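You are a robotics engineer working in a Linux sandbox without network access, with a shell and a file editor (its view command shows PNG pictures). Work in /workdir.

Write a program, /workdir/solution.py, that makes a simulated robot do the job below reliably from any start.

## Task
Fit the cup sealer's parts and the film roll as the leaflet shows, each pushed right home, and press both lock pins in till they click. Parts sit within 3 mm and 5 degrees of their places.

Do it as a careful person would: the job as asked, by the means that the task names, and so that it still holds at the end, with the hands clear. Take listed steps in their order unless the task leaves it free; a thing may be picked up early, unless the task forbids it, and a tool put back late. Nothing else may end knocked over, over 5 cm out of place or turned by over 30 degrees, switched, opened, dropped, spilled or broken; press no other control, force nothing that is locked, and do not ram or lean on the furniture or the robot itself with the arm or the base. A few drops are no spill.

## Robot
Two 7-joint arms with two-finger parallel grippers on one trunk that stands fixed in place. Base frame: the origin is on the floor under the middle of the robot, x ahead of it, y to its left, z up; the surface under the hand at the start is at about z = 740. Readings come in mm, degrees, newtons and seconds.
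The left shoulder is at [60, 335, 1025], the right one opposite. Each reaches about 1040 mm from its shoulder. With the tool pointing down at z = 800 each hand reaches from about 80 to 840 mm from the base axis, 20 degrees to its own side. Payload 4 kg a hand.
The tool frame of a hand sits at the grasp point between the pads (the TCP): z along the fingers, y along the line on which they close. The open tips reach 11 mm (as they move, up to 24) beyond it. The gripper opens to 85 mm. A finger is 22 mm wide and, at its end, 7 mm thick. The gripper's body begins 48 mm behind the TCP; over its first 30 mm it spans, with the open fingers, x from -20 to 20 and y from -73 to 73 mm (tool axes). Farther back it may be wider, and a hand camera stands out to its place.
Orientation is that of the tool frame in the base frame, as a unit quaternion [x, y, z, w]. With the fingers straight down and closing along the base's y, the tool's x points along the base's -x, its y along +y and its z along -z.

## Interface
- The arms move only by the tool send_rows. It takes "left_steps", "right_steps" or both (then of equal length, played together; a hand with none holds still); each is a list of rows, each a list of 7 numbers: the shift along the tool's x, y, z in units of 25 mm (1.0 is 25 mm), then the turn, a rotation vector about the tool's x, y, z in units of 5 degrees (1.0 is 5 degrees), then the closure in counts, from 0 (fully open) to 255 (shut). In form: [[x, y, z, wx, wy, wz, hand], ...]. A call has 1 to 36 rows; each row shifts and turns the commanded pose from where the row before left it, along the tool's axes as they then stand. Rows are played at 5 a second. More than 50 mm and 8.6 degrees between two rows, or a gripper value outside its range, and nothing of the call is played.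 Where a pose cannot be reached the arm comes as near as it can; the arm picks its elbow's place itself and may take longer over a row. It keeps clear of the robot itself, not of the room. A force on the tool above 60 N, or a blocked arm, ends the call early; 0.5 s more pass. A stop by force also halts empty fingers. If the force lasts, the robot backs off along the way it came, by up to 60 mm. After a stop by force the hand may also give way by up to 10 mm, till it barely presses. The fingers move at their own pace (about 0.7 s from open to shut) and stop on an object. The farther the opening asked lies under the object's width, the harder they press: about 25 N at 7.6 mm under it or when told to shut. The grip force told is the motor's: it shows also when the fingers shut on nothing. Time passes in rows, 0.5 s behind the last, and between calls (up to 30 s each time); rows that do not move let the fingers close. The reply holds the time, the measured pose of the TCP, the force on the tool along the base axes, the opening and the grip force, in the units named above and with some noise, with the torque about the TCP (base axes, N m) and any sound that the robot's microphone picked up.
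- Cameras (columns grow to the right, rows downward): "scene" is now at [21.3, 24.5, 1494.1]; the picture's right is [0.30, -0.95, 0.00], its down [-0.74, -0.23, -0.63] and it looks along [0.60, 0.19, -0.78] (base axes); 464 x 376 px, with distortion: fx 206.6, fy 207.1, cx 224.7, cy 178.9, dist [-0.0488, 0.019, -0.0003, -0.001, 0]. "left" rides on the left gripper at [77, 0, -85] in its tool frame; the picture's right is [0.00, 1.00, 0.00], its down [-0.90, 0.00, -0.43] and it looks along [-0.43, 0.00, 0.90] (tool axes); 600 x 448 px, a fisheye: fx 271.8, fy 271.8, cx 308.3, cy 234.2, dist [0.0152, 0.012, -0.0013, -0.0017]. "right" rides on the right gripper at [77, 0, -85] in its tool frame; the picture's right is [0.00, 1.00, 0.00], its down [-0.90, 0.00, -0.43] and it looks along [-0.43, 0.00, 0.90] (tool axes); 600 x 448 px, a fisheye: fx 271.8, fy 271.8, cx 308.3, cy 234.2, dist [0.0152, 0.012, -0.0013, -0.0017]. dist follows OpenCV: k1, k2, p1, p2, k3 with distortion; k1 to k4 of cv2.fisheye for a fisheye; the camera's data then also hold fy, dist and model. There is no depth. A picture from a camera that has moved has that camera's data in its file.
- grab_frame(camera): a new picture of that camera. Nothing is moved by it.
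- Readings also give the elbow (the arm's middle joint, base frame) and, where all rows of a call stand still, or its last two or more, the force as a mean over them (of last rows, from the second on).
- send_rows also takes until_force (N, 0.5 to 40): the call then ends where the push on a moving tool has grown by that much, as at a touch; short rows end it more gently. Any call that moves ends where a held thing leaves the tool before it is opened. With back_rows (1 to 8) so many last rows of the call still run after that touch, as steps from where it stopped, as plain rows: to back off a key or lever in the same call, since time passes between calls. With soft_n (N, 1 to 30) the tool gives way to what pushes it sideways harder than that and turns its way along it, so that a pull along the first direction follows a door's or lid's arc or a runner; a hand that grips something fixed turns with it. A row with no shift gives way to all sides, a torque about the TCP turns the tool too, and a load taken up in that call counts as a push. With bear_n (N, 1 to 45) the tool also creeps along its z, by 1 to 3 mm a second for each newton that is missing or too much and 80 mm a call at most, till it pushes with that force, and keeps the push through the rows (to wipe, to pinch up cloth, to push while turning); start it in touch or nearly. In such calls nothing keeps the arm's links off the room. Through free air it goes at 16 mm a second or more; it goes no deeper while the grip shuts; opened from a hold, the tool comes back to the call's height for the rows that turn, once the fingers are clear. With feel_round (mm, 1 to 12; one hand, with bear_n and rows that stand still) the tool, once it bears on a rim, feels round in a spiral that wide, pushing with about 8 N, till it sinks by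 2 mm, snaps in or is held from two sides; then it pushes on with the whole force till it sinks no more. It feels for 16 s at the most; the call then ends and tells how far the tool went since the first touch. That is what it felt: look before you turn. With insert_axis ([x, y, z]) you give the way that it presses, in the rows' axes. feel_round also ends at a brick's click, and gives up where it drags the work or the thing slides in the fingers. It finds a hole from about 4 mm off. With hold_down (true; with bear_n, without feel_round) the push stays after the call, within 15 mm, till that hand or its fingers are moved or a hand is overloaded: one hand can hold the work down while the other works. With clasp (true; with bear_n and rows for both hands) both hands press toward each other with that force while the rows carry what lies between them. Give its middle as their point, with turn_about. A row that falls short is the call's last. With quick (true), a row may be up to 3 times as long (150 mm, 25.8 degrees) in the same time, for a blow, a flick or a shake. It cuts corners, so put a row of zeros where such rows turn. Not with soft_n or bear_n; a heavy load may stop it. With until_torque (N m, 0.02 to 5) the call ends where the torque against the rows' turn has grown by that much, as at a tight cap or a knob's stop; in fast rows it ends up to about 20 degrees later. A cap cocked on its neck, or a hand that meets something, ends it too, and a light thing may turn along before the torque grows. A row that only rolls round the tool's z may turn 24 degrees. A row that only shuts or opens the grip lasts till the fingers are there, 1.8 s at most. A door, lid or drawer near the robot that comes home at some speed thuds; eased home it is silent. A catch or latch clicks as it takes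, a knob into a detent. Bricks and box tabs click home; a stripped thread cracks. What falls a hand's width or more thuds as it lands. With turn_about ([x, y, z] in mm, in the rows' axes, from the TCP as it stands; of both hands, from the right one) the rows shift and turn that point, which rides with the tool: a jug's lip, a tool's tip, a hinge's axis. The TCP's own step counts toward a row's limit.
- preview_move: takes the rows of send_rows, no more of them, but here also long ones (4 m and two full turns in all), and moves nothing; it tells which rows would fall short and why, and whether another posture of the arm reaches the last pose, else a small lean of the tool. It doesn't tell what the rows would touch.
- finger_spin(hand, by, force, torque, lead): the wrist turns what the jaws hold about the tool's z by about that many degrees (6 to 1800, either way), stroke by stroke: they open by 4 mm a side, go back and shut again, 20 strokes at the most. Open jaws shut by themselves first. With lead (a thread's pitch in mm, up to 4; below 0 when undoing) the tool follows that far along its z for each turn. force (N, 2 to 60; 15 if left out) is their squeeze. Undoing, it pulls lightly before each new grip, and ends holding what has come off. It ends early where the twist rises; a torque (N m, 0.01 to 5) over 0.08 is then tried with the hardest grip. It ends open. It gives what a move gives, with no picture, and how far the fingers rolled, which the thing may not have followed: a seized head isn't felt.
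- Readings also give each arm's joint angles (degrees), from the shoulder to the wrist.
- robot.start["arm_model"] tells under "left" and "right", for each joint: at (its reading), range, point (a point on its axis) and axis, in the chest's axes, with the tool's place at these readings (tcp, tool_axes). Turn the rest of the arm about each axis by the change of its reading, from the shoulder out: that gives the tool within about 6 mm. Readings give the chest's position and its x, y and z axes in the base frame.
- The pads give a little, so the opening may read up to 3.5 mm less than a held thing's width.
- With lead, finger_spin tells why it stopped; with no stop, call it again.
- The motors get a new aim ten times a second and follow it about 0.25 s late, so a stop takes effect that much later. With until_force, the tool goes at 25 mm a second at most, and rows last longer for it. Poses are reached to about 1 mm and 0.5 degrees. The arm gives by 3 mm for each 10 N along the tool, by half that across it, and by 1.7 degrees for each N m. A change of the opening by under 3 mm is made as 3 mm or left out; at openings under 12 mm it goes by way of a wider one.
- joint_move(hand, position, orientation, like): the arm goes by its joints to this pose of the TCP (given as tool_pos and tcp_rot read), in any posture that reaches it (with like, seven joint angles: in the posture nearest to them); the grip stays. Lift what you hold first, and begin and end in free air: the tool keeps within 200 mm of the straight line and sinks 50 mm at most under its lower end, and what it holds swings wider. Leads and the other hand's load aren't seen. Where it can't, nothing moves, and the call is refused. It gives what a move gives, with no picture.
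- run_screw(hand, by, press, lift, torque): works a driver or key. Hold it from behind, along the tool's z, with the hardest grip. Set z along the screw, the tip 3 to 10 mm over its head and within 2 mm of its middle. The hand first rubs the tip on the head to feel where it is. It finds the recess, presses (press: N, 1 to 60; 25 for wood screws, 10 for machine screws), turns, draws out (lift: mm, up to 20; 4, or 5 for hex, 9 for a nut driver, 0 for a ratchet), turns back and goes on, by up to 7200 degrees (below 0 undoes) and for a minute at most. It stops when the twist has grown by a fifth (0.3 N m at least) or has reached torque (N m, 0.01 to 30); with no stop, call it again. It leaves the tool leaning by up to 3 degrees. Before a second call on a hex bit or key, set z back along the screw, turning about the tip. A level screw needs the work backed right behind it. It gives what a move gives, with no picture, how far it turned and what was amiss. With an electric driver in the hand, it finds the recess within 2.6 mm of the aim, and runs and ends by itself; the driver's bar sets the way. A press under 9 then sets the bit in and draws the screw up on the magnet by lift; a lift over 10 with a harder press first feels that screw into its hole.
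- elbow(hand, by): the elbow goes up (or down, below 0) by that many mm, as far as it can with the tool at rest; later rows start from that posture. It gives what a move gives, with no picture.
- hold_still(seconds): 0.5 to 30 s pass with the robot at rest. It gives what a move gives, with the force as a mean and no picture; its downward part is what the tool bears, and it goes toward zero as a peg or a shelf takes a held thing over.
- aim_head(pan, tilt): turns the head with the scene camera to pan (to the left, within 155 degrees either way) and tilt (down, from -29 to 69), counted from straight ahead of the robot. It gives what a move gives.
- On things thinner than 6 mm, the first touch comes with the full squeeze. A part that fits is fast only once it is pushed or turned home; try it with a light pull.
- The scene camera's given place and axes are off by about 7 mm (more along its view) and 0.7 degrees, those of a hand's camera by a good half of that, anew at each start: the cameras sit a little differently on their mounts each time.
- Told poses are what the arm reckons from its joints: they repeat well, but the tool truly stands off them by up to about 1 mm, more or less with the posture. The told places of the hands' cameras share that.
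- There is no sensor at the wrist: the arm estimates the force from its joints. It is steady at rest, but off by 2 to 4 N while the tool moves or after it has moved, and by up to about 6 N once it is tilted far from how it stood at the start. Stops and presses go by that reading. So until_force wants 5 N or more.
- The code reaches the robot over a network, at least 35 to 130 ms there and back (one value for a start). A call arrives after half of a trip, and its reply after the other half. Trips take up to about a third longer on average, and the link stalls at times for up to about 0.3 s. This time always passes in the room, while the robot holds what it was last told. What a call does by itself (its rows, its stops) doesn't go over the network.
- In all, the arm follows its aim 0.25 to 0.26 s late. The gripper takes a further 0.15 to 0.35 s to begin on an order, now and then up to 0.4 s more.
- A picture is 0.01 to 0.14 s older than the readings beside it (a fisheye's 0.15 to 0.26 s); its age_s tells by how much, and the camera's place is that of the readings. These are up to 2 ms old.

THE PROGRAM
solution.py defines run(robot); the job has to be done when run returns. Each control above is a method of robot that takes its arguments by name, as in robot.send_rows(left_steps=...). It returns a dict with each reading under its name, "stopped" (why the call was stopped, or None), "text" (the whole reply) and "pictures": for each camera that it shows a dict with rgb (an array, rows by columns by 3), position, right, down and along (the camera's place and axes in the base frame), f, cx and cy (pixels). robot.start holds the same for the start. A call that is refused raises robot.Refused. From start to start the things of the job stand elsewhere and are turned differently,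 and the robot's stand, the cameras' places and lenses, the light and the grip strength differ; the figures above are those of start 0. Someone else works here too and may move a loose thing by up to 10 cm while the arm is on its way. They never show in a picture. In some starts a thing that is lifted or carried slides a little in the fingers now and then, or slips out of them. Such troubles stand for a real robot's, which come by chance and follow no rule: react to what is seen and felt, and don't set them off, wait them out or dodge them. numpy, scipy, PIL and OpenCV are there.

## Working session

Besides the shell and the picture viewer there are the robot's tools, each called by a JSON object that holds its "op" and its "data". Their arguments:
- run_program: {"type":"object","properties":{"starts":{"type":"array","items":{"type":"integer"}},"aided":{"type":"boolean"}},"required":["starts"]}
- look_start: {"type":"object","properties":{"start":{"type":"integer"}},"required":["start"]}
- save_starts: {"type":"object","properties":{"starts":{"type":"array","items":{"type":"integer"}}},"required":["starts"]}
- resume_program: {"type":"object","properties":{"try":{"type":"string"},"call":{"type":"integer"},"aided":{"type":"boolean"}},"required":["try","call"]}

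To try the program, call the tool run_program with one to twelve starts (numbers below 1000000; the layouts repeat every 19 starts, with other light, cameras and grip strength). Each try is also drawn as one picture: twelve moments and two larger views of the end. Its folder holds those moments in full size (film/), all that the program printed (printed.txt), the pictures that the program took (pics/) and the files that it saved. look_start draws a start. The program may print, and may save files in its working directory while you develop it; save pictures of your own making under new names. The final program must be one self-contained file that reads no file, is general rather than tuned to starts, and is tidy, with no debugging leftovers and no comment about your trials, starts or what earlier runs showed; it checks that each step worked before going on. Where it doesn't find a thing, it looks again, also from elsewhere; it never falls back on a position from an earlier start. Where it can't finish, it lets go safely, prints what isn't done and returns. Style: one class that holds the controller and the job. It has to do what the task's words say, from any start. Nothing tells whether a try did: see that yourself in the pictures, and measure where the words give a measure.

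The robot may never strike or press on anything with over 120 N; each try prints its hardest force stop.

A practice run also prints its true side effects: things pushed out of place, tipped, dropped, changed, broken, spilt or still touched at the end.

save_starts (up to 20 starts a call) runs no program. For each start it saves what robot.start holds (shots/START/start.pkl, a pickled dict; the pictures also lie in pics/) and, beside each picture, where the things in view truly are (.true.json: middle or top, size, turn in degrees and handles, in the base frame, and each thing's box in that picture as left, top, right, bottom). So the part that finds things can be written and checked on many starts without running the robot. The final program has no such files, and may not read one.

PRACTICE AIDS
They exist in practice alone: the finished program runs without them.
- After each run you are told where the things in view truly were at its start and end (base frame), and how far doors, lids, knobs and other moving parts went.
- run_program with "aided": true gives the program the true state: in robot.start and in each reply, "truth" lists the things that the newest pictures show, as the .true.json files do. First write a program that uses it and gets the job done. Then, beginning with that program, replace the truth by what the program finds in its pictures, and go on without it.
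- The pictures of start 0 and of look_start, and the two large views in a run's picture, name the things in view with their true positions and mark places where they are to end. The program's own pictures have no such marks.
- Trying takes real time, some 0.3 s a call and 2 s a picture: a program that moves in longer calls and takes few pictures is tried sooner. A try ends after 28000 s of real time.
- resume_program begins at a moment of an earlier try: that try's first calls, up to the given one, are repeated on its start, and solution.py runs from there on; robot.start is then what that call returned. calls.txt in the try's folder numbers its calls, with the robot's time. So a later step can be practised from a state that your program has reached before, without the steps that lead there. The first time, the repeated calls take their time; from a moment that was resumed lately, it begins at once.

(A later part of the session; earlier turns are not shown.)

```bash
cd /workdir/runs; cut -c1-260 010_start2/log.txt | head -150
```

```text
[11 19s] mounts 4 0.70 [581.16  87.61 739.31 -90.17]
[11 19s] mounts 4 0.30 [581.08  88.17 739.93  90.08]
[11 19s] mounts 4 0.14 [559.59  94.52 738.69  81.29]
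[21 66s] mounts 6 0.69 [581.92  88.18 737.65 -90.32]
[21 66s] mounts 6 0.29 [581.24  87.88 740.36  89.96]
[21 66s] mounts 6 0.17 [590.12  85.48 741.62  96.11]
[36 134s] mounts 8 0.69 [580.89  87.77 739.56 -90.12] [-2.4   0.78 -8.42  0.09 -0.15  0.29] [ 3.1   2.71 -7.44  0.05 -0.11  0.07] [0.71 0.65 0.77 0.62 0.76 0.59 0.7  0.65 0.56 0.7  0.45 0.71 0.55 0.52 0.7  0.71]
[36 134s] mounts 8 0.30 [584.12  87.93 740.37  89.96] [-2.16  5.34 -6.41  0.22 -0.25  0.19] [ 3.13  1.79 -7.17 -0.41 -0.12  0.06] [0.31 0.28 0.27 0.23 0.29 0.31 0.34 0.33 0.33 0.7  0.32 0.71 0.35 0.52 0.33 0.71]
[36 134s] mounts 8 0.30 [539.67  89.03 741.41 -89.62] [-2.9   4.6  -6.08 -0.22  0.01 -0.08] [ 2.01  2.95 -7.53  0.19  0.33 -0.07] [0.39 0.26 0.27 0.24 0.34 0.28 0.32 0.29 0.33 0.7  0.33 0.71 0.35 0.52 0.33 0.71]
[56 216s] mounts 10 0.70 [580.76  88.11 739.19 -90.07] [-2.52  0.94 -8.49  0.16 -0.11  0.26] [ 3.03  2.74 -7.44  0.06 -0.09  0.04] [0.72 0.65 0.78 0.63 0.76 0.59 0.72 0.63 0.79 0.63 0.58 0.7  0.45 0.71 0.55 0.52 0.7  0.71 0.65 0.67]
[56 216s] mounts 10 0.30 [582.52  88.9  735.91  89.88] [-0.51  2.2  -3.8   0.24 -0.29  0.34] [ 0.6   3.59 -2.55  0.    0.21 -0.19] [0.32 0.3  0.28 0.27 0.29 0.32 0.33 0.31 0.31 0.28 0.45 0.46 0.48 0.46 0.45 0.46 0.4  0.44 0.52 0.47]
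[56 216s] mounts 10 0.30 [530.65  88.02 740.08 -89.98] [-2.23  5.31 -6.34  0.24 -0.18  0.27] [ 3.18  1.82 -7.2  -0.4  -0.14  0.08] [0.38 0.25 0.29 0.22 0.32 0.27 0.28 0.31 0.35 0.27 0.33 0.7  0.3  0.71 0.35 0.52 0.33 0.71 0.36 0.67]
[85 307s] mounts 16 0.71 [582.25  88.65 740.11 -90.04] [-2.71  0.43 -8.17 -0.14 -0.03  0.21] [ 2.96  2.53 -7.4  -0.05 -0.03  0.12] [0.71 0.66 0.78 0.63 0.75 0.59 0.69 0.61 0.8  0.6  0.84 0.72 0.71 0.78 0.77 0.52 0.56 0.7  0.45 0.71 0.55 0.52 0.68 0.71 0.64 0.6
[85 307s] found spool [ 622 -276  746] 0.69 | outer disc [432 480 746] 0.74 | pan [ 449 -143  746] 0.91 | inner disc [602 480 746] 0.67 | pin [397 374 743] 0.62 | pin [780 347 743] 0.43 | roll [517 360 746] 0.70 | ring [ 511 -263  747] 0.62 | roller [ 617 -185
[85 307s] SAVED 0 real 1263s robot 264s
[85 307s] PLAN drip pan right cost 73 tilt 25 w 40 cam up n=6 0.7s
[90 345s]   track pan [-0.64 -0.38  3.96  0.03  0.01  0.15] at [ 448.15 -143.78  749.61] [78] [86]
[96 351s]   track pan [-0.03 -0.4  -1.5  -0.11  0.08 -0.21] at [ 448.11 -144.17  748.12] [65 93] [ 86 106]
[102 357s]   track pan [ 0.07  0.12 -0.36 -0.16  0.16  0.05] at [ 448.19 -144.06  747.75] [101 103] [106 124]
[107 363s]   grip right 40.3 33.4
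[111 367s]   held [ 0.03  0.    0.04 -0.01 -0.02 -0.02] 0.51/90 | loose [-0.38 -0.    1.78  0.03  0.51 -0.23] 0.77/91 SLID
[114 370s]   held [ 0.1   0.   -0.08  0.01  0.1  -0.01] 0.73/91 | loose [-0.2   0.01  0.21  0.06  0.39 -0.05] 0.72/91 
[114 370s]   sealer [ 0.19 -0.19  0.16 -0.01 -0.01  0.05] 0.90/198
[120 381s]   held [ 0.06 -0.    0.    0.01  0.04 -0.01] 0.56/91 | loose [ 0.1  -0.02 -0.32  0.05  2.17 -0.08] 0.76/94 SLID
[120 381s]   sealer [ 0.6  -0.14  0.73 -0.01  0.    0.  ] 0.78/430
[126 386s]   held [-0.29  0.    0.13 -0.01 -0.17  0.03] 0.65/92 | loose [-0.64  0.1   0.81 -0.1  -1.62  0.06] 0.70/99 
[126 386s]   sealer [ 0.14 -0.06  0.96 -0.01 -0.01 -0.03] 0.73/474
[130 389s]   slide drip pan short 0 home [   0.3 -151.6   46.4] F0 [-6.7 -0.3  0.1]
[131 391s]     send r 7.3mm {'until_f': 6} F [-5.1 -2.   1.7] at [  -0.1 -170.7   48.8] o 40.0  
[132 392s]     send r 13.1mm {'until_f': 8} F [-7.7 -3.   2.4] at [  -0.2 -158.5   48.6] o 40.0  
[133 394s]     send r 12.9mm {'until_f': 8} F [-3.  -0.7  0.3] at [  -0.  -152.9   47.7] o 40.0 STOP stopped in row 10 (right hand): the force on the tool changed by as much as was asked; the commanded pose now lies on the row's line, as far along as  {'stoppe
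[133 394s]   slid: left 6.9 felt True
[138 401s]   sealer [-0.09 -0.14  0.24 -0.01 -0.02  0.04] 0.73/201
[138 401s]   shortfall drip pan 1.0 1:49/68 6:32/60 14:37/62 20:31/65 28:20/73
[138 401s] DONE drip pan
[138 401s] SAVED 1 real 1357s robot 356s
[138 401s] PLAN cup ring right cost 51 tilt 0 w 6.4 cam dn n=12 1.7s
[143 411s]   track ring [-0.93  0.23 -1.09 -0.06 -0.03 -0.  ] at [ 510.25 -263.2   746.1 ] [234] [346]
[149 418s]   track ring [ 0.05  0.26  0.11  0.09 -0.07 -0.  ] at [ 510.3  -262.95  746.2 ] [227 259] [344 397]
[155 424s]   track ring [-0.05 -0.05  0.08  0.04 -0.04 -0.  ] at [ 510.25 -263.    746.28] [255 263] [397 406]
[160 429s]   grip right 5.6 31.5
[164 433s]   held [ 0.91  0.08  0.18 -0.01  0.01  0.12] 0.58/354 | loose [ 1.18  0.09  0.09 -0.04  0.21  0.  ] 0.62/357 
[168 439s]   held [ 0.98  0.37  0.46 -0.09  0.04  0.13] 0.54/354 | loose [ 0.81 -0.07  3.18 -0.02  2.83  0.  ] 0.44/358 
[168 439s]   sealer [-0.19 -1.   -0.11  0.01  0.   -0.07] 0.76/384
[174 445s]   held [ 1.19  0.4   0.44 -0.07 -0.01  0.16] 0.52/355 | loose [ 1.15 -0.1   3.35 -0.    3.11  0.  ] 0.46/358 
[174 445s]   sealer [ 0.05 -0.02 -0.07  0.    0.02 -0.03] 0.79/824
[180 450s]   held [ 1.07  0.27  0.47 -0.08  0.01  0.14] 0.55/354 | loose [ 1.18 -0.07  2.68  0.02  3.28  0.  ] 0.48/358 
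[180 450s]   sealer [ 0.05  0.03 -0.16  0.01  0.04  0.02] 0.76/825
[184 454s]   slide cup ring short 0 home [  11.2 -117.4  167.6] F0 [-1.  -2.2 -0.7]
[185 456s]     send r 14.7mm {'until_f': 6} F [-1.8 -1.8 -1.4] at [  11.2 -117.   169.9] o 5.6  
[186 458s]     send r 8.3mm {'until_f': 8} F [-1.  -2.2  0.8] at [  11.4 -117.   167.6] o 5.6 STOP stopped in row 7 (right hand): the force on the tool changed by as much as was asked; the commanded pose now lies on the row's line, as far along as t {'stopped 
[186 458s]   slid: left 2.3 felt True
[191 464s]   sealer [-0.25  0.02 -0.13  0.    0.01 -0.02] 0.76/366
[191 464s]   shortfall cup ring -0.3 -0:202/431 8:195/451 11:156/453
[191 464s] DONE cup ring
[191 464s] SAVED 2 real 1447s robot 442s
[191 464s] PLAN left guide roller right cost 56 tilt 30 w 17.7 cam dn n=12 1.6s
[196 473s]   track roller [-1.13  0.2   0.75 -0.1  -0.03 -0.  ] at [ 615.69 -119.91  745.62] [60] [84]
[202 479s]   track roller [-0.33 -0.21  0.45  0.    0.05 -0.  ] at [ 615.36 -120.12  746.07] [60 69] [ 84 102]
[208 485s]   track roller [ 0.5   0.68 -1.86  0.18 -0.08  0.  ] at [ 615.86 -119.44  744.22] [67 83] [102 117]
[213 490s]   grip right 17.6 32.8
[217 494s]   held [ 0.   -0.14 -0.02  0.03  0.01 -0.02] 0.55/110 | loose [-0.41 -0.16 -2.05  0.04  0.02 -0.02] 0.56/110 
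[223 506s]   held [-0.05  0.21 -0.01 -0.06 -0.02  0.04] 0.76/111 | loose [-0.9   0.22 -0.61 -0.1   0.42  0.05] 0.80/111 
[223 506s]   sealer [ 0.31  0.62  0.61 -0.01  0.02  0.14] 0.70/437
[229 511s]   held [-0.07  0.24 -0.02 -0.06 -0.02  0.03] 0.73/111 | loose [-0.65  0.27 -1.11 -0.15  0.07  0.08] 0.82/112 
[229 511s]   sealer [-0.13  0.03  0.67 -0.    0.03  0.02] 0.73/896
[233 515s]   slide left guide roller short 0 home [-84.  -13.6 164.3] F0 [-2.8 -2.4 -1.5]
[234 517s]     send r 14.6mm {'until_f': 6} F [-3.8 -1.2 -0.1] at [ -83.2 -152.3  163.3] o 17.6  
[235 523s]     send r 132.7mm {'until_f': 8} F [-5.8 -2.3  1.7] at [-84.  -19.8 162.9] o 17.6  
[236 526s]     send r 12.2mm {'until_f': 8} F [-4.3 -1.3  0.5] at [-84.  -12.5 162.8] o 17.6 STOP stopped in row 10 (right hand): the force on the tool changed by as much as was asked; the commanded pose now lies on the row's line, as far along as  {'stopped i
[236 526s]   slid: left 6.2 felt True
[241 533s]   sealer [ 0.15  0.07  0.66 -0.    0.03  0.01] 0.79/422
[241 533s]   shortfall left guide roller 3.7 1:51/63 4:53/63 17:51/67 19:48/67 27:44/67 32:46/69
[241 533s]   PUSH left guide roller 3.7
[245 539s]   sealer [-0.07 -0.32  0.73 -0.01  0.03 -0.01] 0.73/470
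[250 544s]     send r 7.9mm {'until_f': 8} F [-3.3  0.1  0.2] at [-81.1 -41.3 153.2] o 12.9  
[251 547s]     send r 11.8mm {'until_f': 8} F [-3.7 -0.7  0.1] at [-81.6 -35.8 153. ] o 12.9 STOP stopped in row 10 (right hand): the force on the tool changed by as much as was asked; the commanded pose now lies on the row's line, as far along as  {'stopped i
[253 550s]   pushed ('right', np.True_)
[255 551s]   sealer [-0.22 -0.05  0.73 -0.01  0.03 -0.01] 0.74/470
[255 551s]   shortfall left guide roller 1.2 1:66/85 7:60/91 15:59/93 19:62/96 24:62/98 36:61/104
[255 551s] DONE left guide roller
[255 551s] SAVED 3 real 1559s robot 548s
[255 551s] PLAN right guide roller right cost 59 tilt 20 w 17.7 cam up n=14 1.5s
[261 562s]   track roller [-0.66  0.01  0.1   0.06 -0.2   0.  ] at [ 616.14 -185.22  745.36] [60] [69]
[267 569s]   track roller [ 0.24 -0.08  0.69 -0.   -0.11 -0.  ] at [ 616.38 -185.29  746.05] [60 46] [69 87]
[273 575s]   track roller [ 0.32 -0.15  0.62  0.03 -0.08  0.  ] at [ 616.7  -185.44  746.67] [46 52] [ 87 100]
[278 580s]   grip right 17.6 33.3
[282 584s]   held [-0.05  0.3  -0.03 -0.07 -0.03 -0.03] 0.81/87 | loose [ 0.17  0.49 -0.44 -0.2  -0.32 -0.07] 0.81/89 
[286 594s]   held [ 0.01  0.03  0.01 -0.02  0.01 -0.01] 0.51/86 | loose [-1.74  0.2   0.93 -0.15 -0.4  -0.05] 0.88/85 SLID
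[286 594s]   sealer [-0.85 -0.13 -0.05  0.01 -0.01 -0.17] 0.59/442 [-0.81 -0.61 -0.11  0.    0.   -0.31] 0.59/445
[292 600s]   held [-0.01  0.02  0.    0.   -0.01  0.  ] 0.84/86 | loose [-1.22  0.07  1.65  0.02  0.32  0.  ] 0.83/86 
[292 600s]   sealer [-0.02  0.45 -0.    0.   -0.02 -0.07] 0.62/919
[296 604s]   slide right guide roller short 0 home [ 82.9 -15.6 159.4] F0 [-4.1 -1.5 -1.4]
[297 606s]     send r 14.0mm {'until_f': 6} F [-2.5  0.1 -0.5] at [  82.3 -153.8  159.8] o 17.6  
[298 612s]     send r 132.2mm {'until_f': 8} F [-2.  -2.6 -1.9] at [ 82.5 -21.5 160.4] o 17.6  
[299 615s]     send r 11.9mm {'until_f': 8} F [-4.1 -1.1 -3.1] at [ 82.5 -15.2 159.4] o 17.6 STOP stopped in row 10 (right hand): the force on the tool changed by as much as was asked; the commanded pose now lies on the row's line, as far along as  {'stopped i
[299 615s]   slid: left 5.9 felt True
[304 622s]   sealer [ 0.28 -0.44 -0.01  0.01 -0.   -0.01] 0.66/454
[304 622s]   shortfall right guide roller 5.9 -0:28/54 6:29/56 14:24/56 21:21/58 28:23/59 35:23/61
[304 622s]   PUSH right guide roller 5.9
[308 628s]   sealer [-0.05 -0.01 -0.29  0.01 -0.03  0.11] 0.49/458 [-0.03 -0.1  -0.35  0.02 -0.03  0.18] 0.49/457
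[313 634s]     send r 10.2mm {'until_f': 8} F [-1.4 -0.9 -0.5] at [ 80.7 -41.4 152.6] o 12.3  
[314 636s]     send r 11.8mm {'until_f': 8} F [-3.5 -3.2  0.3] at [ 80.5 -35.6 152.8] o 12.3 STOP stopped in row 9 (right hand): the force on the tool changed by as much as was asked; the commanded pose now lies on the row's line, as far along as t {'stopped i
[316 639s]   pushed ('right', np.True_)
[318 640s]   sealer [ 0.33 -0.18  0.    0.01 -0.03  0.03] 0.51/459 [ 0.37 -0.26 -0.04  0.01 -0.03  0.06] 0.50/459
[318 640s]   shortfall right guide roller -1.3 -1:39/74 2:38/74 13:35/75 22:30/71 30:33/68 36:31/66
[318 640s] DONE right guide roller
[318 640s] SAVED 4 real 1671s robot 654s
[318 640s] PLAN inner reel disc left cost 59 tilt 45 w 4 cam up n=7 1.6s
[327 663s]   track inner disc [ 0.63  0.46  1.58  0.02  0.12 -0.  ] at [602.62 480.44 747.36] [81] [86]
[333 669s]   track inner disc [ 0.03  0.03  0.27  0.03  0.08 -0.  ] at [602.65 480.47 747.62] [ 80 101] [ 85 107]
[339 675s]   track inner disc [ 0.13 -0.09 -0.07 -0.02  0.01  0.  ] at [602.78 480.38 747.56] [101 107] [107 119]
[344 680s]   grip left 3.9 29.7
[348 684s]   held [ 0.04 -0.45  0.13  0.04 -0.   -0.04] 0.86/130 | loose [-0.06 -0.56  0.46  0.03 -0.11 -0.16] 0.86/130 
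[354 697s]   held [-0.01  0.01 -0.   -0.    0.   -0.  ] 0.23/128 | loose [ 2.24  0.42  1.85 -0.22 -3.82 -0.09] 0.42/127 SLID
[354 697s]   sealer [-1.06  1.24 -0.27 -0.02  0.01 -0.01] 0.77/270
[360 702s]   held [-0.01 -0.03  0.01  0.01  0.01  0.  ] 0.41/127 | loose [-0.12 -0.06  0.21  0.03  0.    0.01] 0.41/127 
[360 702s]   sealer [ 0.17  0.68 -0.52 -0.    0.03 -0.01] 0.75/559
[364 706s]   slide inner reel disc short 0 home [-117.7   50.5  284.8] F0 [-0.4  0.6 -1.2]
[365 708s]     send l 14.1mm {'until_f': 6} F [-0.5 -0.  -1.1] at [-117.2 -120.3  285.2] o 3.9  
[366 710s]     send l 164.9mm {'until_f': 8} F [-0.   0.3 -1.5] at [-117.4 -102.8  284. ] o 3.9 STOP stopped in row 6 (left hand): the force on the tool changed by as much as was asked; the commanded pose now lies on the row's line, as far along as th {'stoppe
[367 711s]     send l 147.4mm {'until_f': 8} F [ 0.2 -1.1 -2.1] at [-117.3 -102.6  284.1] o 3.9 STOP stopped in row 3 (left hand): the force on the tool changed by as much as was asked; the commanded pose now lies on the row's line, as far along as th {'stoppe
[368 712s]     send l 147.2mm {'until_f': 8} F [ 0.5  1.7 -6.1] at [-117.4  -99.4  283.7] o 3.9 STOP stopped in row 3 (left hand): the force on the tool changed by as much as was asked; the commanded pose now lies on the row's line, as far along as th {'stoppe
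[368 712s]   slid: left 150.0 felt False
[373 718s]   sealer [-0.08 -0.01 -0.32  0.    0.03  0.05] 0.77/305
[373 718s]   shortfall inner reel disc 150.2 -0:8/20 7:7/20 14:6/21 21:3/23 28:2/25 35:3/26
[373 718s]   PUSH inner reel disc 150.2
[377 724s]   sealer [ 0.42 -0.33 -0.18  0.01  0.01  0.07] 0.72/208
[382 736s]     send l 141.4mm {'until_f': 8} F [-0.4 -0.8  0.1] at [-117.6    8.1  255.8] o 20.7  
[383 738s]     send l 11.8mm {'until_f': 8} F [-0.6  0.5 -0.1] at [-117.4   20.1  255.4] o 20.7  
[384 740s]     send l 10.6mm {'until_f': 8} F [-0.3 -1.3 -0.2] at [-117.5   23.1  255.5] o 20.7 STOP stopped in row 6 (left hand): the force on the tool changed by as much as was asked; the commanded pose now lies on the row's line, as far along as th {'stoppe
[386 744s]   pushed ('left', np.True_)
[388 745s]   sealer [-0.41 -0.02 -0.23  0.    0.01  0.02] 0.72/208
[388 745s]   shortfall inner reel disc 4.0 1:21/24 4:22/24 11:12/27 20:6/27 30:10/31 34:8/31
[388 745s]   PUSH inner reel disc 4.0
[393 753s]   sealer [ 0.46 -0.11 -0.55  0.    0.    0.03] 0.80/402
[397 758s]     send l 7.9mm {'until_f': 8} F [-0.2 -1.3  0.1] at [-121.    14.4  250.7] o 20.7  
[398 760s]     send l 12.6mm {'until_f': 8} F [ 0.4 -1.   0.1] at [-120.7   20.2  250.5] o 20.7 STOP stopped in row 9 (left hand): the force on the tool changed by as much as was asked; the commanded pose now lies on the row's line, as far along as th {'stoppe
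[400 763s]   pushed ('left', np.True_)
[402 764s]   sealer [-0.51  0.13 -0.72  0.   -0.02 -0.03] 0.81/399
[402 764s]   shortfall inner reel disc 1.4 1:24/35 4:21/34 12:19/35 22:16/44 25:15/46 34:6/52
[402 764s] DONE inner reel disc
[402 764s] SAVED 5 real 1854s robot 827s
[402 764s] PLAN film roll left cost 103 tilt 35 w 13.2 cam up n=14 3.2s
[408 780s]   track roll [ 0.56  0.43  1.7  -0.    0.03 -0.  ] at [517.14 360.39 747.43] [181] [187]
[414 786s]   track roll [ 0.33 -0.01  0.04  0.04  0.   -0.  ] at [517.47 360.38 747.47] [181 219] [187 222]
[420 792s]   track roll [-0.05  0.18 -0.19  0.08  0.07 -0.  ] at [517.42 360.56 747.29] [220 250] [223 259]
[425 798s]   grip left 14.0 33.0
[429 802s]   held [ 0.68 -0.36  0.85  0.12  0.04 -0.06] 0.52/260 | loose [ 1.04 -0.37  1.7  -0.04 -2.31 -0.02] 0.82/262 SLID
[433 814s]   held [-0.57 -0.02 -0.29 -0.03 -0.02  0.07] 0.52/262 | loose [ 0.02 -0.2   0.15 -0.   -7.83 -0.  ] 0.54/270 
```

```bash
cd /workdir/runs; f(){ sed -e 's/STOP stopped in row \([0-9]*\).*changed by.*/STOP r\1/' -e 's/  */ /g' $1 | cut -c1-200; }; f 010_start2/log.txt | tail -n +150; echo; cat 010_start2/printed.txt | head -20; tail -5 010_start2/calls.txt | cut -c1-300
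```

```text
[433 814s] held [-0.57 -0.02 -0.29 -0.03 -0.02 0.07] 0.52/262 | loose [ 0.02 -0.2 0.15 -0. -7.83 -0. ] 0.54/270 
[433 814s] sealer [-0.83 0.58 -0.1 0. -0. -0.05] 0.76/233
[439 820s] held [-0.2 0.08 -0.25 -0.03 -0.02 0.02] 0.38/262 | loose [ 0.22 -0.24 -0.45 -0.01 -6.48 -0. ] 0.56/272 SLID
[439 820s] sealer [-0.08 0.42 -0.17 0.02 -0.01 -0.03] 0.78/491
film roll: the roll has slid in the fingers
[444 825s] held [ 0.09 -0.07 0.01 -0. -0.01 -0.01] 0.56/272 | loose [ 0.13 -0.12 -0.08 -0. -0.73 -0. ] 0.55/272 
[444 825s] sealer [ 0.04 -0.22 -0.19 0.01 0.01 0.01] 0.79/200
[450 831s] held [ 0.03 -0.26 0.15 0.02 -0.01 -0. ] 0.54/272 | loose [-0.01 -0.14 0.45 -0. -1.08 0. ] 0.54/273 
[450 831s] sealer [ 0.09 0.03 -0.34 0.01 0.02 -0.02] 0.78/426
[454 834s] slide film roll short 0 home [-78.6 -10.7 227. ] F0 [ 0. -0. -1.6]
[455 836s] send l 13.7mm {'until_f': 6} F [ 0.5 -1.7 -2.7] at [ -77.9 -177. 226.4] o 14.0 
[456 841s] send l 160.3mm {'until_f': 8} F [ 1.1 -4.7 -2.1] at [-77.6 -89. 226. ] o 14.0 STOP r21
[457 844s] send l 72.3mm {'until_f': 8} F [ 0.2 -5.7 -0.2] at [-77.9 -44.8 226.9] o 14.0 STOP r12
[458 845s] send l 28.1mm {'until_f': 8} F [ 0.4 -6.7 -0.2] at [-78. -43.4 227.7] o 13.7 STOP r3
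[458 845s] slid: left 32.7 felt False
[460 850s] send l 18.0mm {} F [ 2.3 -6.8 -1.5] at [-74.4 -63.7 224.6] o 21.6 STOP stopped in row 4 (left hand): the held thing left the tool; the commanded pose is now the measured one {'stopped in ro
[463 854s] sealer [-0.26 0.19 -0.28 0.01 0.02 -0.12] 0.61/240
[463 854s] shortfall film roll None -0:15/79 7:17/83 11:16/85 19:10/88 26:16/97 35:13/101
[463 854s] PUSH film roll 32.7
[467 862s] sealer [-0.06 -0.56 -0.35 0.01 0.02 -0.06] 0.57/297 [-0.06 -0.71 -0.27 0.01 0.02 -0.09] 0.58/296
[472 869s] send l 37.3mm {'until_f': 8} F [-0.4 -0.1 0. ] at [-115.9 -37.9 243. ] o 77.6 
[473 872s] send l 11.5mm {'until_f': 8} F [ 0.3 -0.8 1.3] at [-115.6 -26.3 242.7] o 77.6 
[475 875s] pushed ('left', False)
[477 876s] sealer [-0.28 -0.15 -0.23 0.01 0.01 0.02] 0.62/293
[477 876s] shortfall film roll None -0:52/240 11:53/254 16:49/262 22:58/267 31:68/280 40:75/293
[477 876s] PUSH film roll 32.7
[481 881s] sealer [ 0.42 0.03 -0.15 0. 0.02 -0.02] 0.60/291
[486 888s] send l 36.9mm {'until_f': 8} F [ 0.4 -1.3 0.8] at [-116.1 -38.2 242.6] o 77.6 
[487 891s] send l 11.8mm {'until_f': 8} F [ 0.4 -1.9 0.9] at [-116.2 -26.1 242.4] o 77.6 
[489 894s] pushed ('left', False)
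[491 895s] sealer [-0.07 0.01 -0.13 0. 0.01 0. ] 0.63/294
[491 895s] shortfall film roll None -3:41/238 10:49/251 18:61/262 20:70/265 28:69/276 36:68/285
[491 895s] PUSH film roll 32.7
[495 900s] sealer [ 0.01 -0.05 -0.31 0.01 0.03 -0.03] 0.61/296
[500 908s] send l 37.1mm {'until_f': 8} F [ 1. -1.7 1. ] at [-115.8 -37.5 242.9] o 77.6 
[501 910s] send l 11.1mm {'until_f': 8} F [ 1.4 -1.2 0.9] at [-116. -26.2 243.2] o 77.6 
[503 913s] pushed ('left', False)
film roll: the film roll does not go right home
[505 914s] sealer [-0.21 0.09 -0.24 0. 0.02 0. ] 0.57/295 [-0.22 0.11 -0.25 0. 0.02 0. ] 0.58/295
[505 914s] shortfall film roll None 0:51/243 11:42/254 17:61/262 20:53/266 28:66/276 40:68/292
[505 914s] PUSH film roll 32.7
[509 920s] sealer [-0.04 -0.11 -0.17 0.01 0.02 -0. ] 0.62/298
[514 928s] send l 37.3mm {'until_f': 8} F [ 0.7 -1. 0.3] at [-115.9 -37.9 242.1] o 77.6 
[515 930s] send l 11.5mm {'until_f': 8} F [ 0.4 -1. 0. ] at [-116.1 -26.4 242.9] o 77.6 
[517 933s] pushed ('left', False)
[519 934s] sealer [ 0.06 -0.02 -0.39 0.01 0.02 -0.02] 0.55/297 [ 0.07 -0.02 -0.39 0.01 0.02 -0.03] 0.55/297
[519 934s] shortfall film roll None -1:59/240 12:67/255 14:66/258 18:64/265 27:76/274 38:59/289
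[519 934s] PUSH film roll 32.7
[523 940s] sealer [-0.05 -0.03 -0.33 0.01 0.02 0.01] 0.58/298 [-0.06 -0.04 -0.33 0.01 0.02 0.01] 0.59/298
[528 948s] send l 37.2mm {'until_f': 8} F [ 0.5 -1.4 0.7] at [-116.3 -38.9 242. ] o 77.6 
[529 950s] send l 12.5mm {'until_f': 8} F [-0.2 -0.5 1. ] at [-116.5 -26.2 242.3] o 77.6 
[531 954s] pushed ('left', False)
[533 955s] sealer [ 0.06 0.04 -0.36 0. 0.02 0. ] 0.58/298 [ 0.06 0.05 -0.36 0. 0.02 0.01] 0.58/298
[533 955s] shortfall film roll None -0:33/240 13:55/256 16:64/259 17:62/263 29:61/276 35:79/285
[533 955s] PUSH film roll 32.7
[537 961s] sealer [ 0.01 -0.01 -0.34 0.01 0.02 0. ] 0.56/298 [ 0.01 -0.01 -0.35 0.01 0.02 0. ] 0.56/299
[542 968s] send l 36.2mm {'until_f': 8} F [-0.3 -1.2 0.1] at [-116. -37.7 242.3] o 77.6 
[543 970s] send l 11.3mm {'until_f': 8} F [-0.1 -0.5 0.7] at [-116.2 -26.7 242.5] o 77.6 
[545 974s] pushed ('left', False)
film roll: the film roll does not go right home
[547 975s] sealer [ 0.02 0.04 -0.35 0.01 0.02 -0.01] 0.59/296 [ 0.03 0.06 -0.35 0.01 0.02 -0.02] 0.59/297
[547 975s] shortfall film roll None 2:43/243 12:35/255 17:61/258 18:61/263 28:77/276 34:68/284
[547 975s] PUSH film roll 32.7
[551 980s] sealer [ 0.13 -0.04 -0.2 0.01 0.02 -0. ] 0.56/295 [ 0.13 -0.06 -0.19 0. 0.02 -0.01] 0.56/294
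[556 987s] send l 36.9mm {'until_f': 8} F [ 0.4 -2. 0.6] at [-116.9 -38.3 242.6] o 77.6 
[557 990s] send l 11.9mm {'until_f': 8} F [ 0.3 -2.1 0.7] at [-117.3 -26.1 242.6] o 77.6 
[559 993s] pushed ('left', False)
[561 994s] sealer [-0.11 0.09 -0.14 0. 0.02 0.01] 0.57/296 [-0.12 0.11 -0.14 0. 0.02 0.02] 0.57/296
[561 994s] shortfall film roll None 3:55/246 10:42/254 17:62/262 19:63/265 28:69/277 38:64/289
[561 994s] PUSH film roll 32.7
[565 1000s] sealer [-0.03 -0.02 -0.29 0.01 0.03 0. ] 0.55/300 [-0.04 -0.02 -0.29 0.01 0.03 0.01] 0.55/300
[570 1007s] send l 36.2mm {'until_f': 8} F [ 0.6 -1.1 0.9] at [-115.7 -38.6 243.2] o 77.6 
[571 1010s] send l 12.3mm {'until_f': 8} F [ 0.2 -0.8 0.9] at [-116.3 -27. 243.3] o 77.6 
[573 1013s] pushed ('left', False)
[575 1014s] sealer [-0.04 0.05 -0.24 0. 0.02 0.01] 0.55/297 [-0.04 0.06 -0.25 0. 0.02 0.01] 0.55/297
[575 1014s] shortfall film roll None -6:50/236 15:61/258 18:71/262 19:72/262 29:67/276 36:61/285
[575 1014s] PUSH film roll 32.7
[579 1020s] sealer [ 0.17 0.04 -0.39 0. 0.02 0. ] 0.62/293
[584 1027s] send l 36.7mm {'until_f': 8} F [-0.1 -1.3 -0.1] at [-116.6 -38.7 241.7] o 77.6 
[585 1030s] send l 12.4mm {'until_f': 8} F [ 1. -1.5 1.1] at [-117. -26.6 242.1] o 77.6 
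[587 1033s] pushed ('left', False)
film roll: the film roll does not go right home
[589 1034s] sealer [-0.04 -0.06 -0.32 0.01 0.02 -0.02] 0.60/293 [-0.04 -0.08 -0.31 0. 0.02 -0.03] 0.60/293
[589 1034s] shortfall film roll None -5:54/236 13:51/258 15:62/258 17:64/262 28:65/277 37:64/289
[589 1034s] PUSH film roll 32.7
[593 1039s] sealer [ 0. -0.07 -0.31 0. 0.02 0.01] 0.62/294
[598 1046s] send l 36.8mm {'until_f': 8} F [ 0.6 -1.4 1.3] at [-117. -38. 241.7] o 77.6 
[599 1049s] send l 11.6mm {'until_f': 8} F [-0.1 -0.3 0.6] at [-116.7 -26.7 242.6] o 77.6 
[601 1052s] pushed ('left', False)
[603 1053s] sealer [-0.2 0.1 -0.14 0. 0.02 0.02] 0.57/294 [-0.22 0.12 -0.16 0. 0.02 0.03] 0.57/295
[603 1053s] shortfall film roll None 0:47/243 13:63/258 15:61/260 27:69/274 33:62/282 40:71/293
[603 1053s] PUSH film roll 32.7
[607 1058s] sealer [-0.06 0.15 -0.38 0. 0.02 -0. ] 0.62/296
[612 1066s] send l 35.2mm {'until_f': 8} F [-0.6 -1.4 0.5] at [-115. -39.4 241.8] o 77.6 
[613 1066s] send l 1.0mm {'until_f': 8} F [ 0.1 -0.9 0.4] at [-115.3 -38.6 241.9] o 77.6 
[614 1069s] send l 12.2mm {'until_f': 8} F [-0.6 -1.1 0. ] at [-115.8 -26.2 242.2] o 77.6 
[616 1072s] pushed ('left', False)
[618 1073s] sealer [ 0.16 -0.14 -0.39 0.01 0.02 -0.01] 0.62/291
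[618 1073s] shortfall film roll None 3:44/244 13:63/255 17:65/262 21:70/266 34:59/282 41:74/292
[618 1073s] PUSH film roll 32.7
[622 1078s] sealer [-0.1 -0.23 -0.27 0.01 0.02 -0. ] 0.59/295 [-0.1 -0.29 -0.24 0. 0.02 -0. ] 0.59/294
[627 1086s] send l 36.3mm {'until_f': 8} F [-1.3 -1.3 1.9] at [-115.1 -38.3 243. ] o 77.6 
[628 1088s] send l 11.9mm {'until_f': 8} F [-0.4 -1.8 0.2] at [-116. -27.3 243. ] o 77.6 
[630 1092s] pushed ('left', False)
film roll: the film roll does not go right home
[632 1093s] sealer [ 0.05 0.01 -0.22 0. 0.02 0. ] 0.59/291 [ 0.05 0.01 -0.23 0. 0.02 0.01] 0.59/291
[632 1093s] shortfall film roll None 1:55/243 8:57/251 16:64/262 17:71/263 28:70/276 35:61/285
[632 1093s] PUSH film roll 32.7
[636 1098s] sealer [-0.02 0.13 -0.3 0. 0.02 -0.01] 0.57/297 [-0.02 0.16 -0.3 0.01 0.02 -0.01] 0.57/294
[641 1106s] send l 36.9mm {'until_f': 8} F [-0.8 -0.7 -0.1] at [-116. -38.6 242.5] o 77.6 
[642 1109s] send l 12.2mm {'until_f': 8} F [-0.4 -0.9 0.4] at [-116.9 -26.5 242.7] o 77.6 
[644 1112s] pushed ('left', False)
[646 1113s] sealer [-0. 0.06 -0.32 0. 0.02 -0. ] 0.58/295 [-0. 0.07 -0.33 0.01 0.02 -0. ] 0.58/295
[646 1113s] shortfall film roll None 3:57/243 9:46/251 17:61/262 21:61/265 27:68/273 37:60/288
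[646 1113s] PUSH film roll 32.7
[650 1119s] sealer [-0.02 0.01 -0.4 0. 0.02 -0.01] 0.62/295
[655 1127s] send l 36.0mm {'until_f': 8} F [-0.2 -0.7 1.4] at [-115.3 -38.7 242.4] o 77.6 
[656 1129s] send l 12.3mm {'until_f': 8} F [ 0.2 -1.7 1.3] at [-115.8 -27.1 242.6] o 77.6 
[658 1132s] pushed ('left', False)
[660 1134s] sealer [ 0.11 0.1 -0.11 0. 0.02 -0. ] 0.60/291 [ 0.12 0.13 -0.12 0. 0.02 -0. ] 0.60/291
[660 1134s] shortfall film roll None 2:50/244 5:48/247 17:55/262 21:60/267 32:61/282 38:69/289
[660 1134s] PUSH film roll 32.7
[664 1139s] sealer [ 0.02 0. -0.13 0. 0.02 -0.01] 0.63/290
[669 1146s] send l 36.9mm {'until_f': 8} F [ 0.6 -1.3 2.1] at [-116.3 -38.3 243.2] o 77.6 
[670 1149s] send l 11.9mm {'until_f': 8} F [ 0.2 -1.5 1.1] at [-116.4 -26.1 242.5] o 77.6 
[672 1152s] pushed ('left', False)
film roll: the film roll does not go right home
[672 1152s] FAILED film roll

film roll: the roll has slid in the fingers
film roll: the film roll does not go right home
film roll: the film roll does not go right home
film roll: the film roll does not go right home
film roll: the film roll does not go right home
film roll: the film roll does not go right home
[672 1152s] FAILED film roll

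670 1148.9 s send_rows
671 1150.1 s send_rows
672 1152.1 s send_rows
673 1156.4 s joint_move
674 1158.2 s joint_move
```

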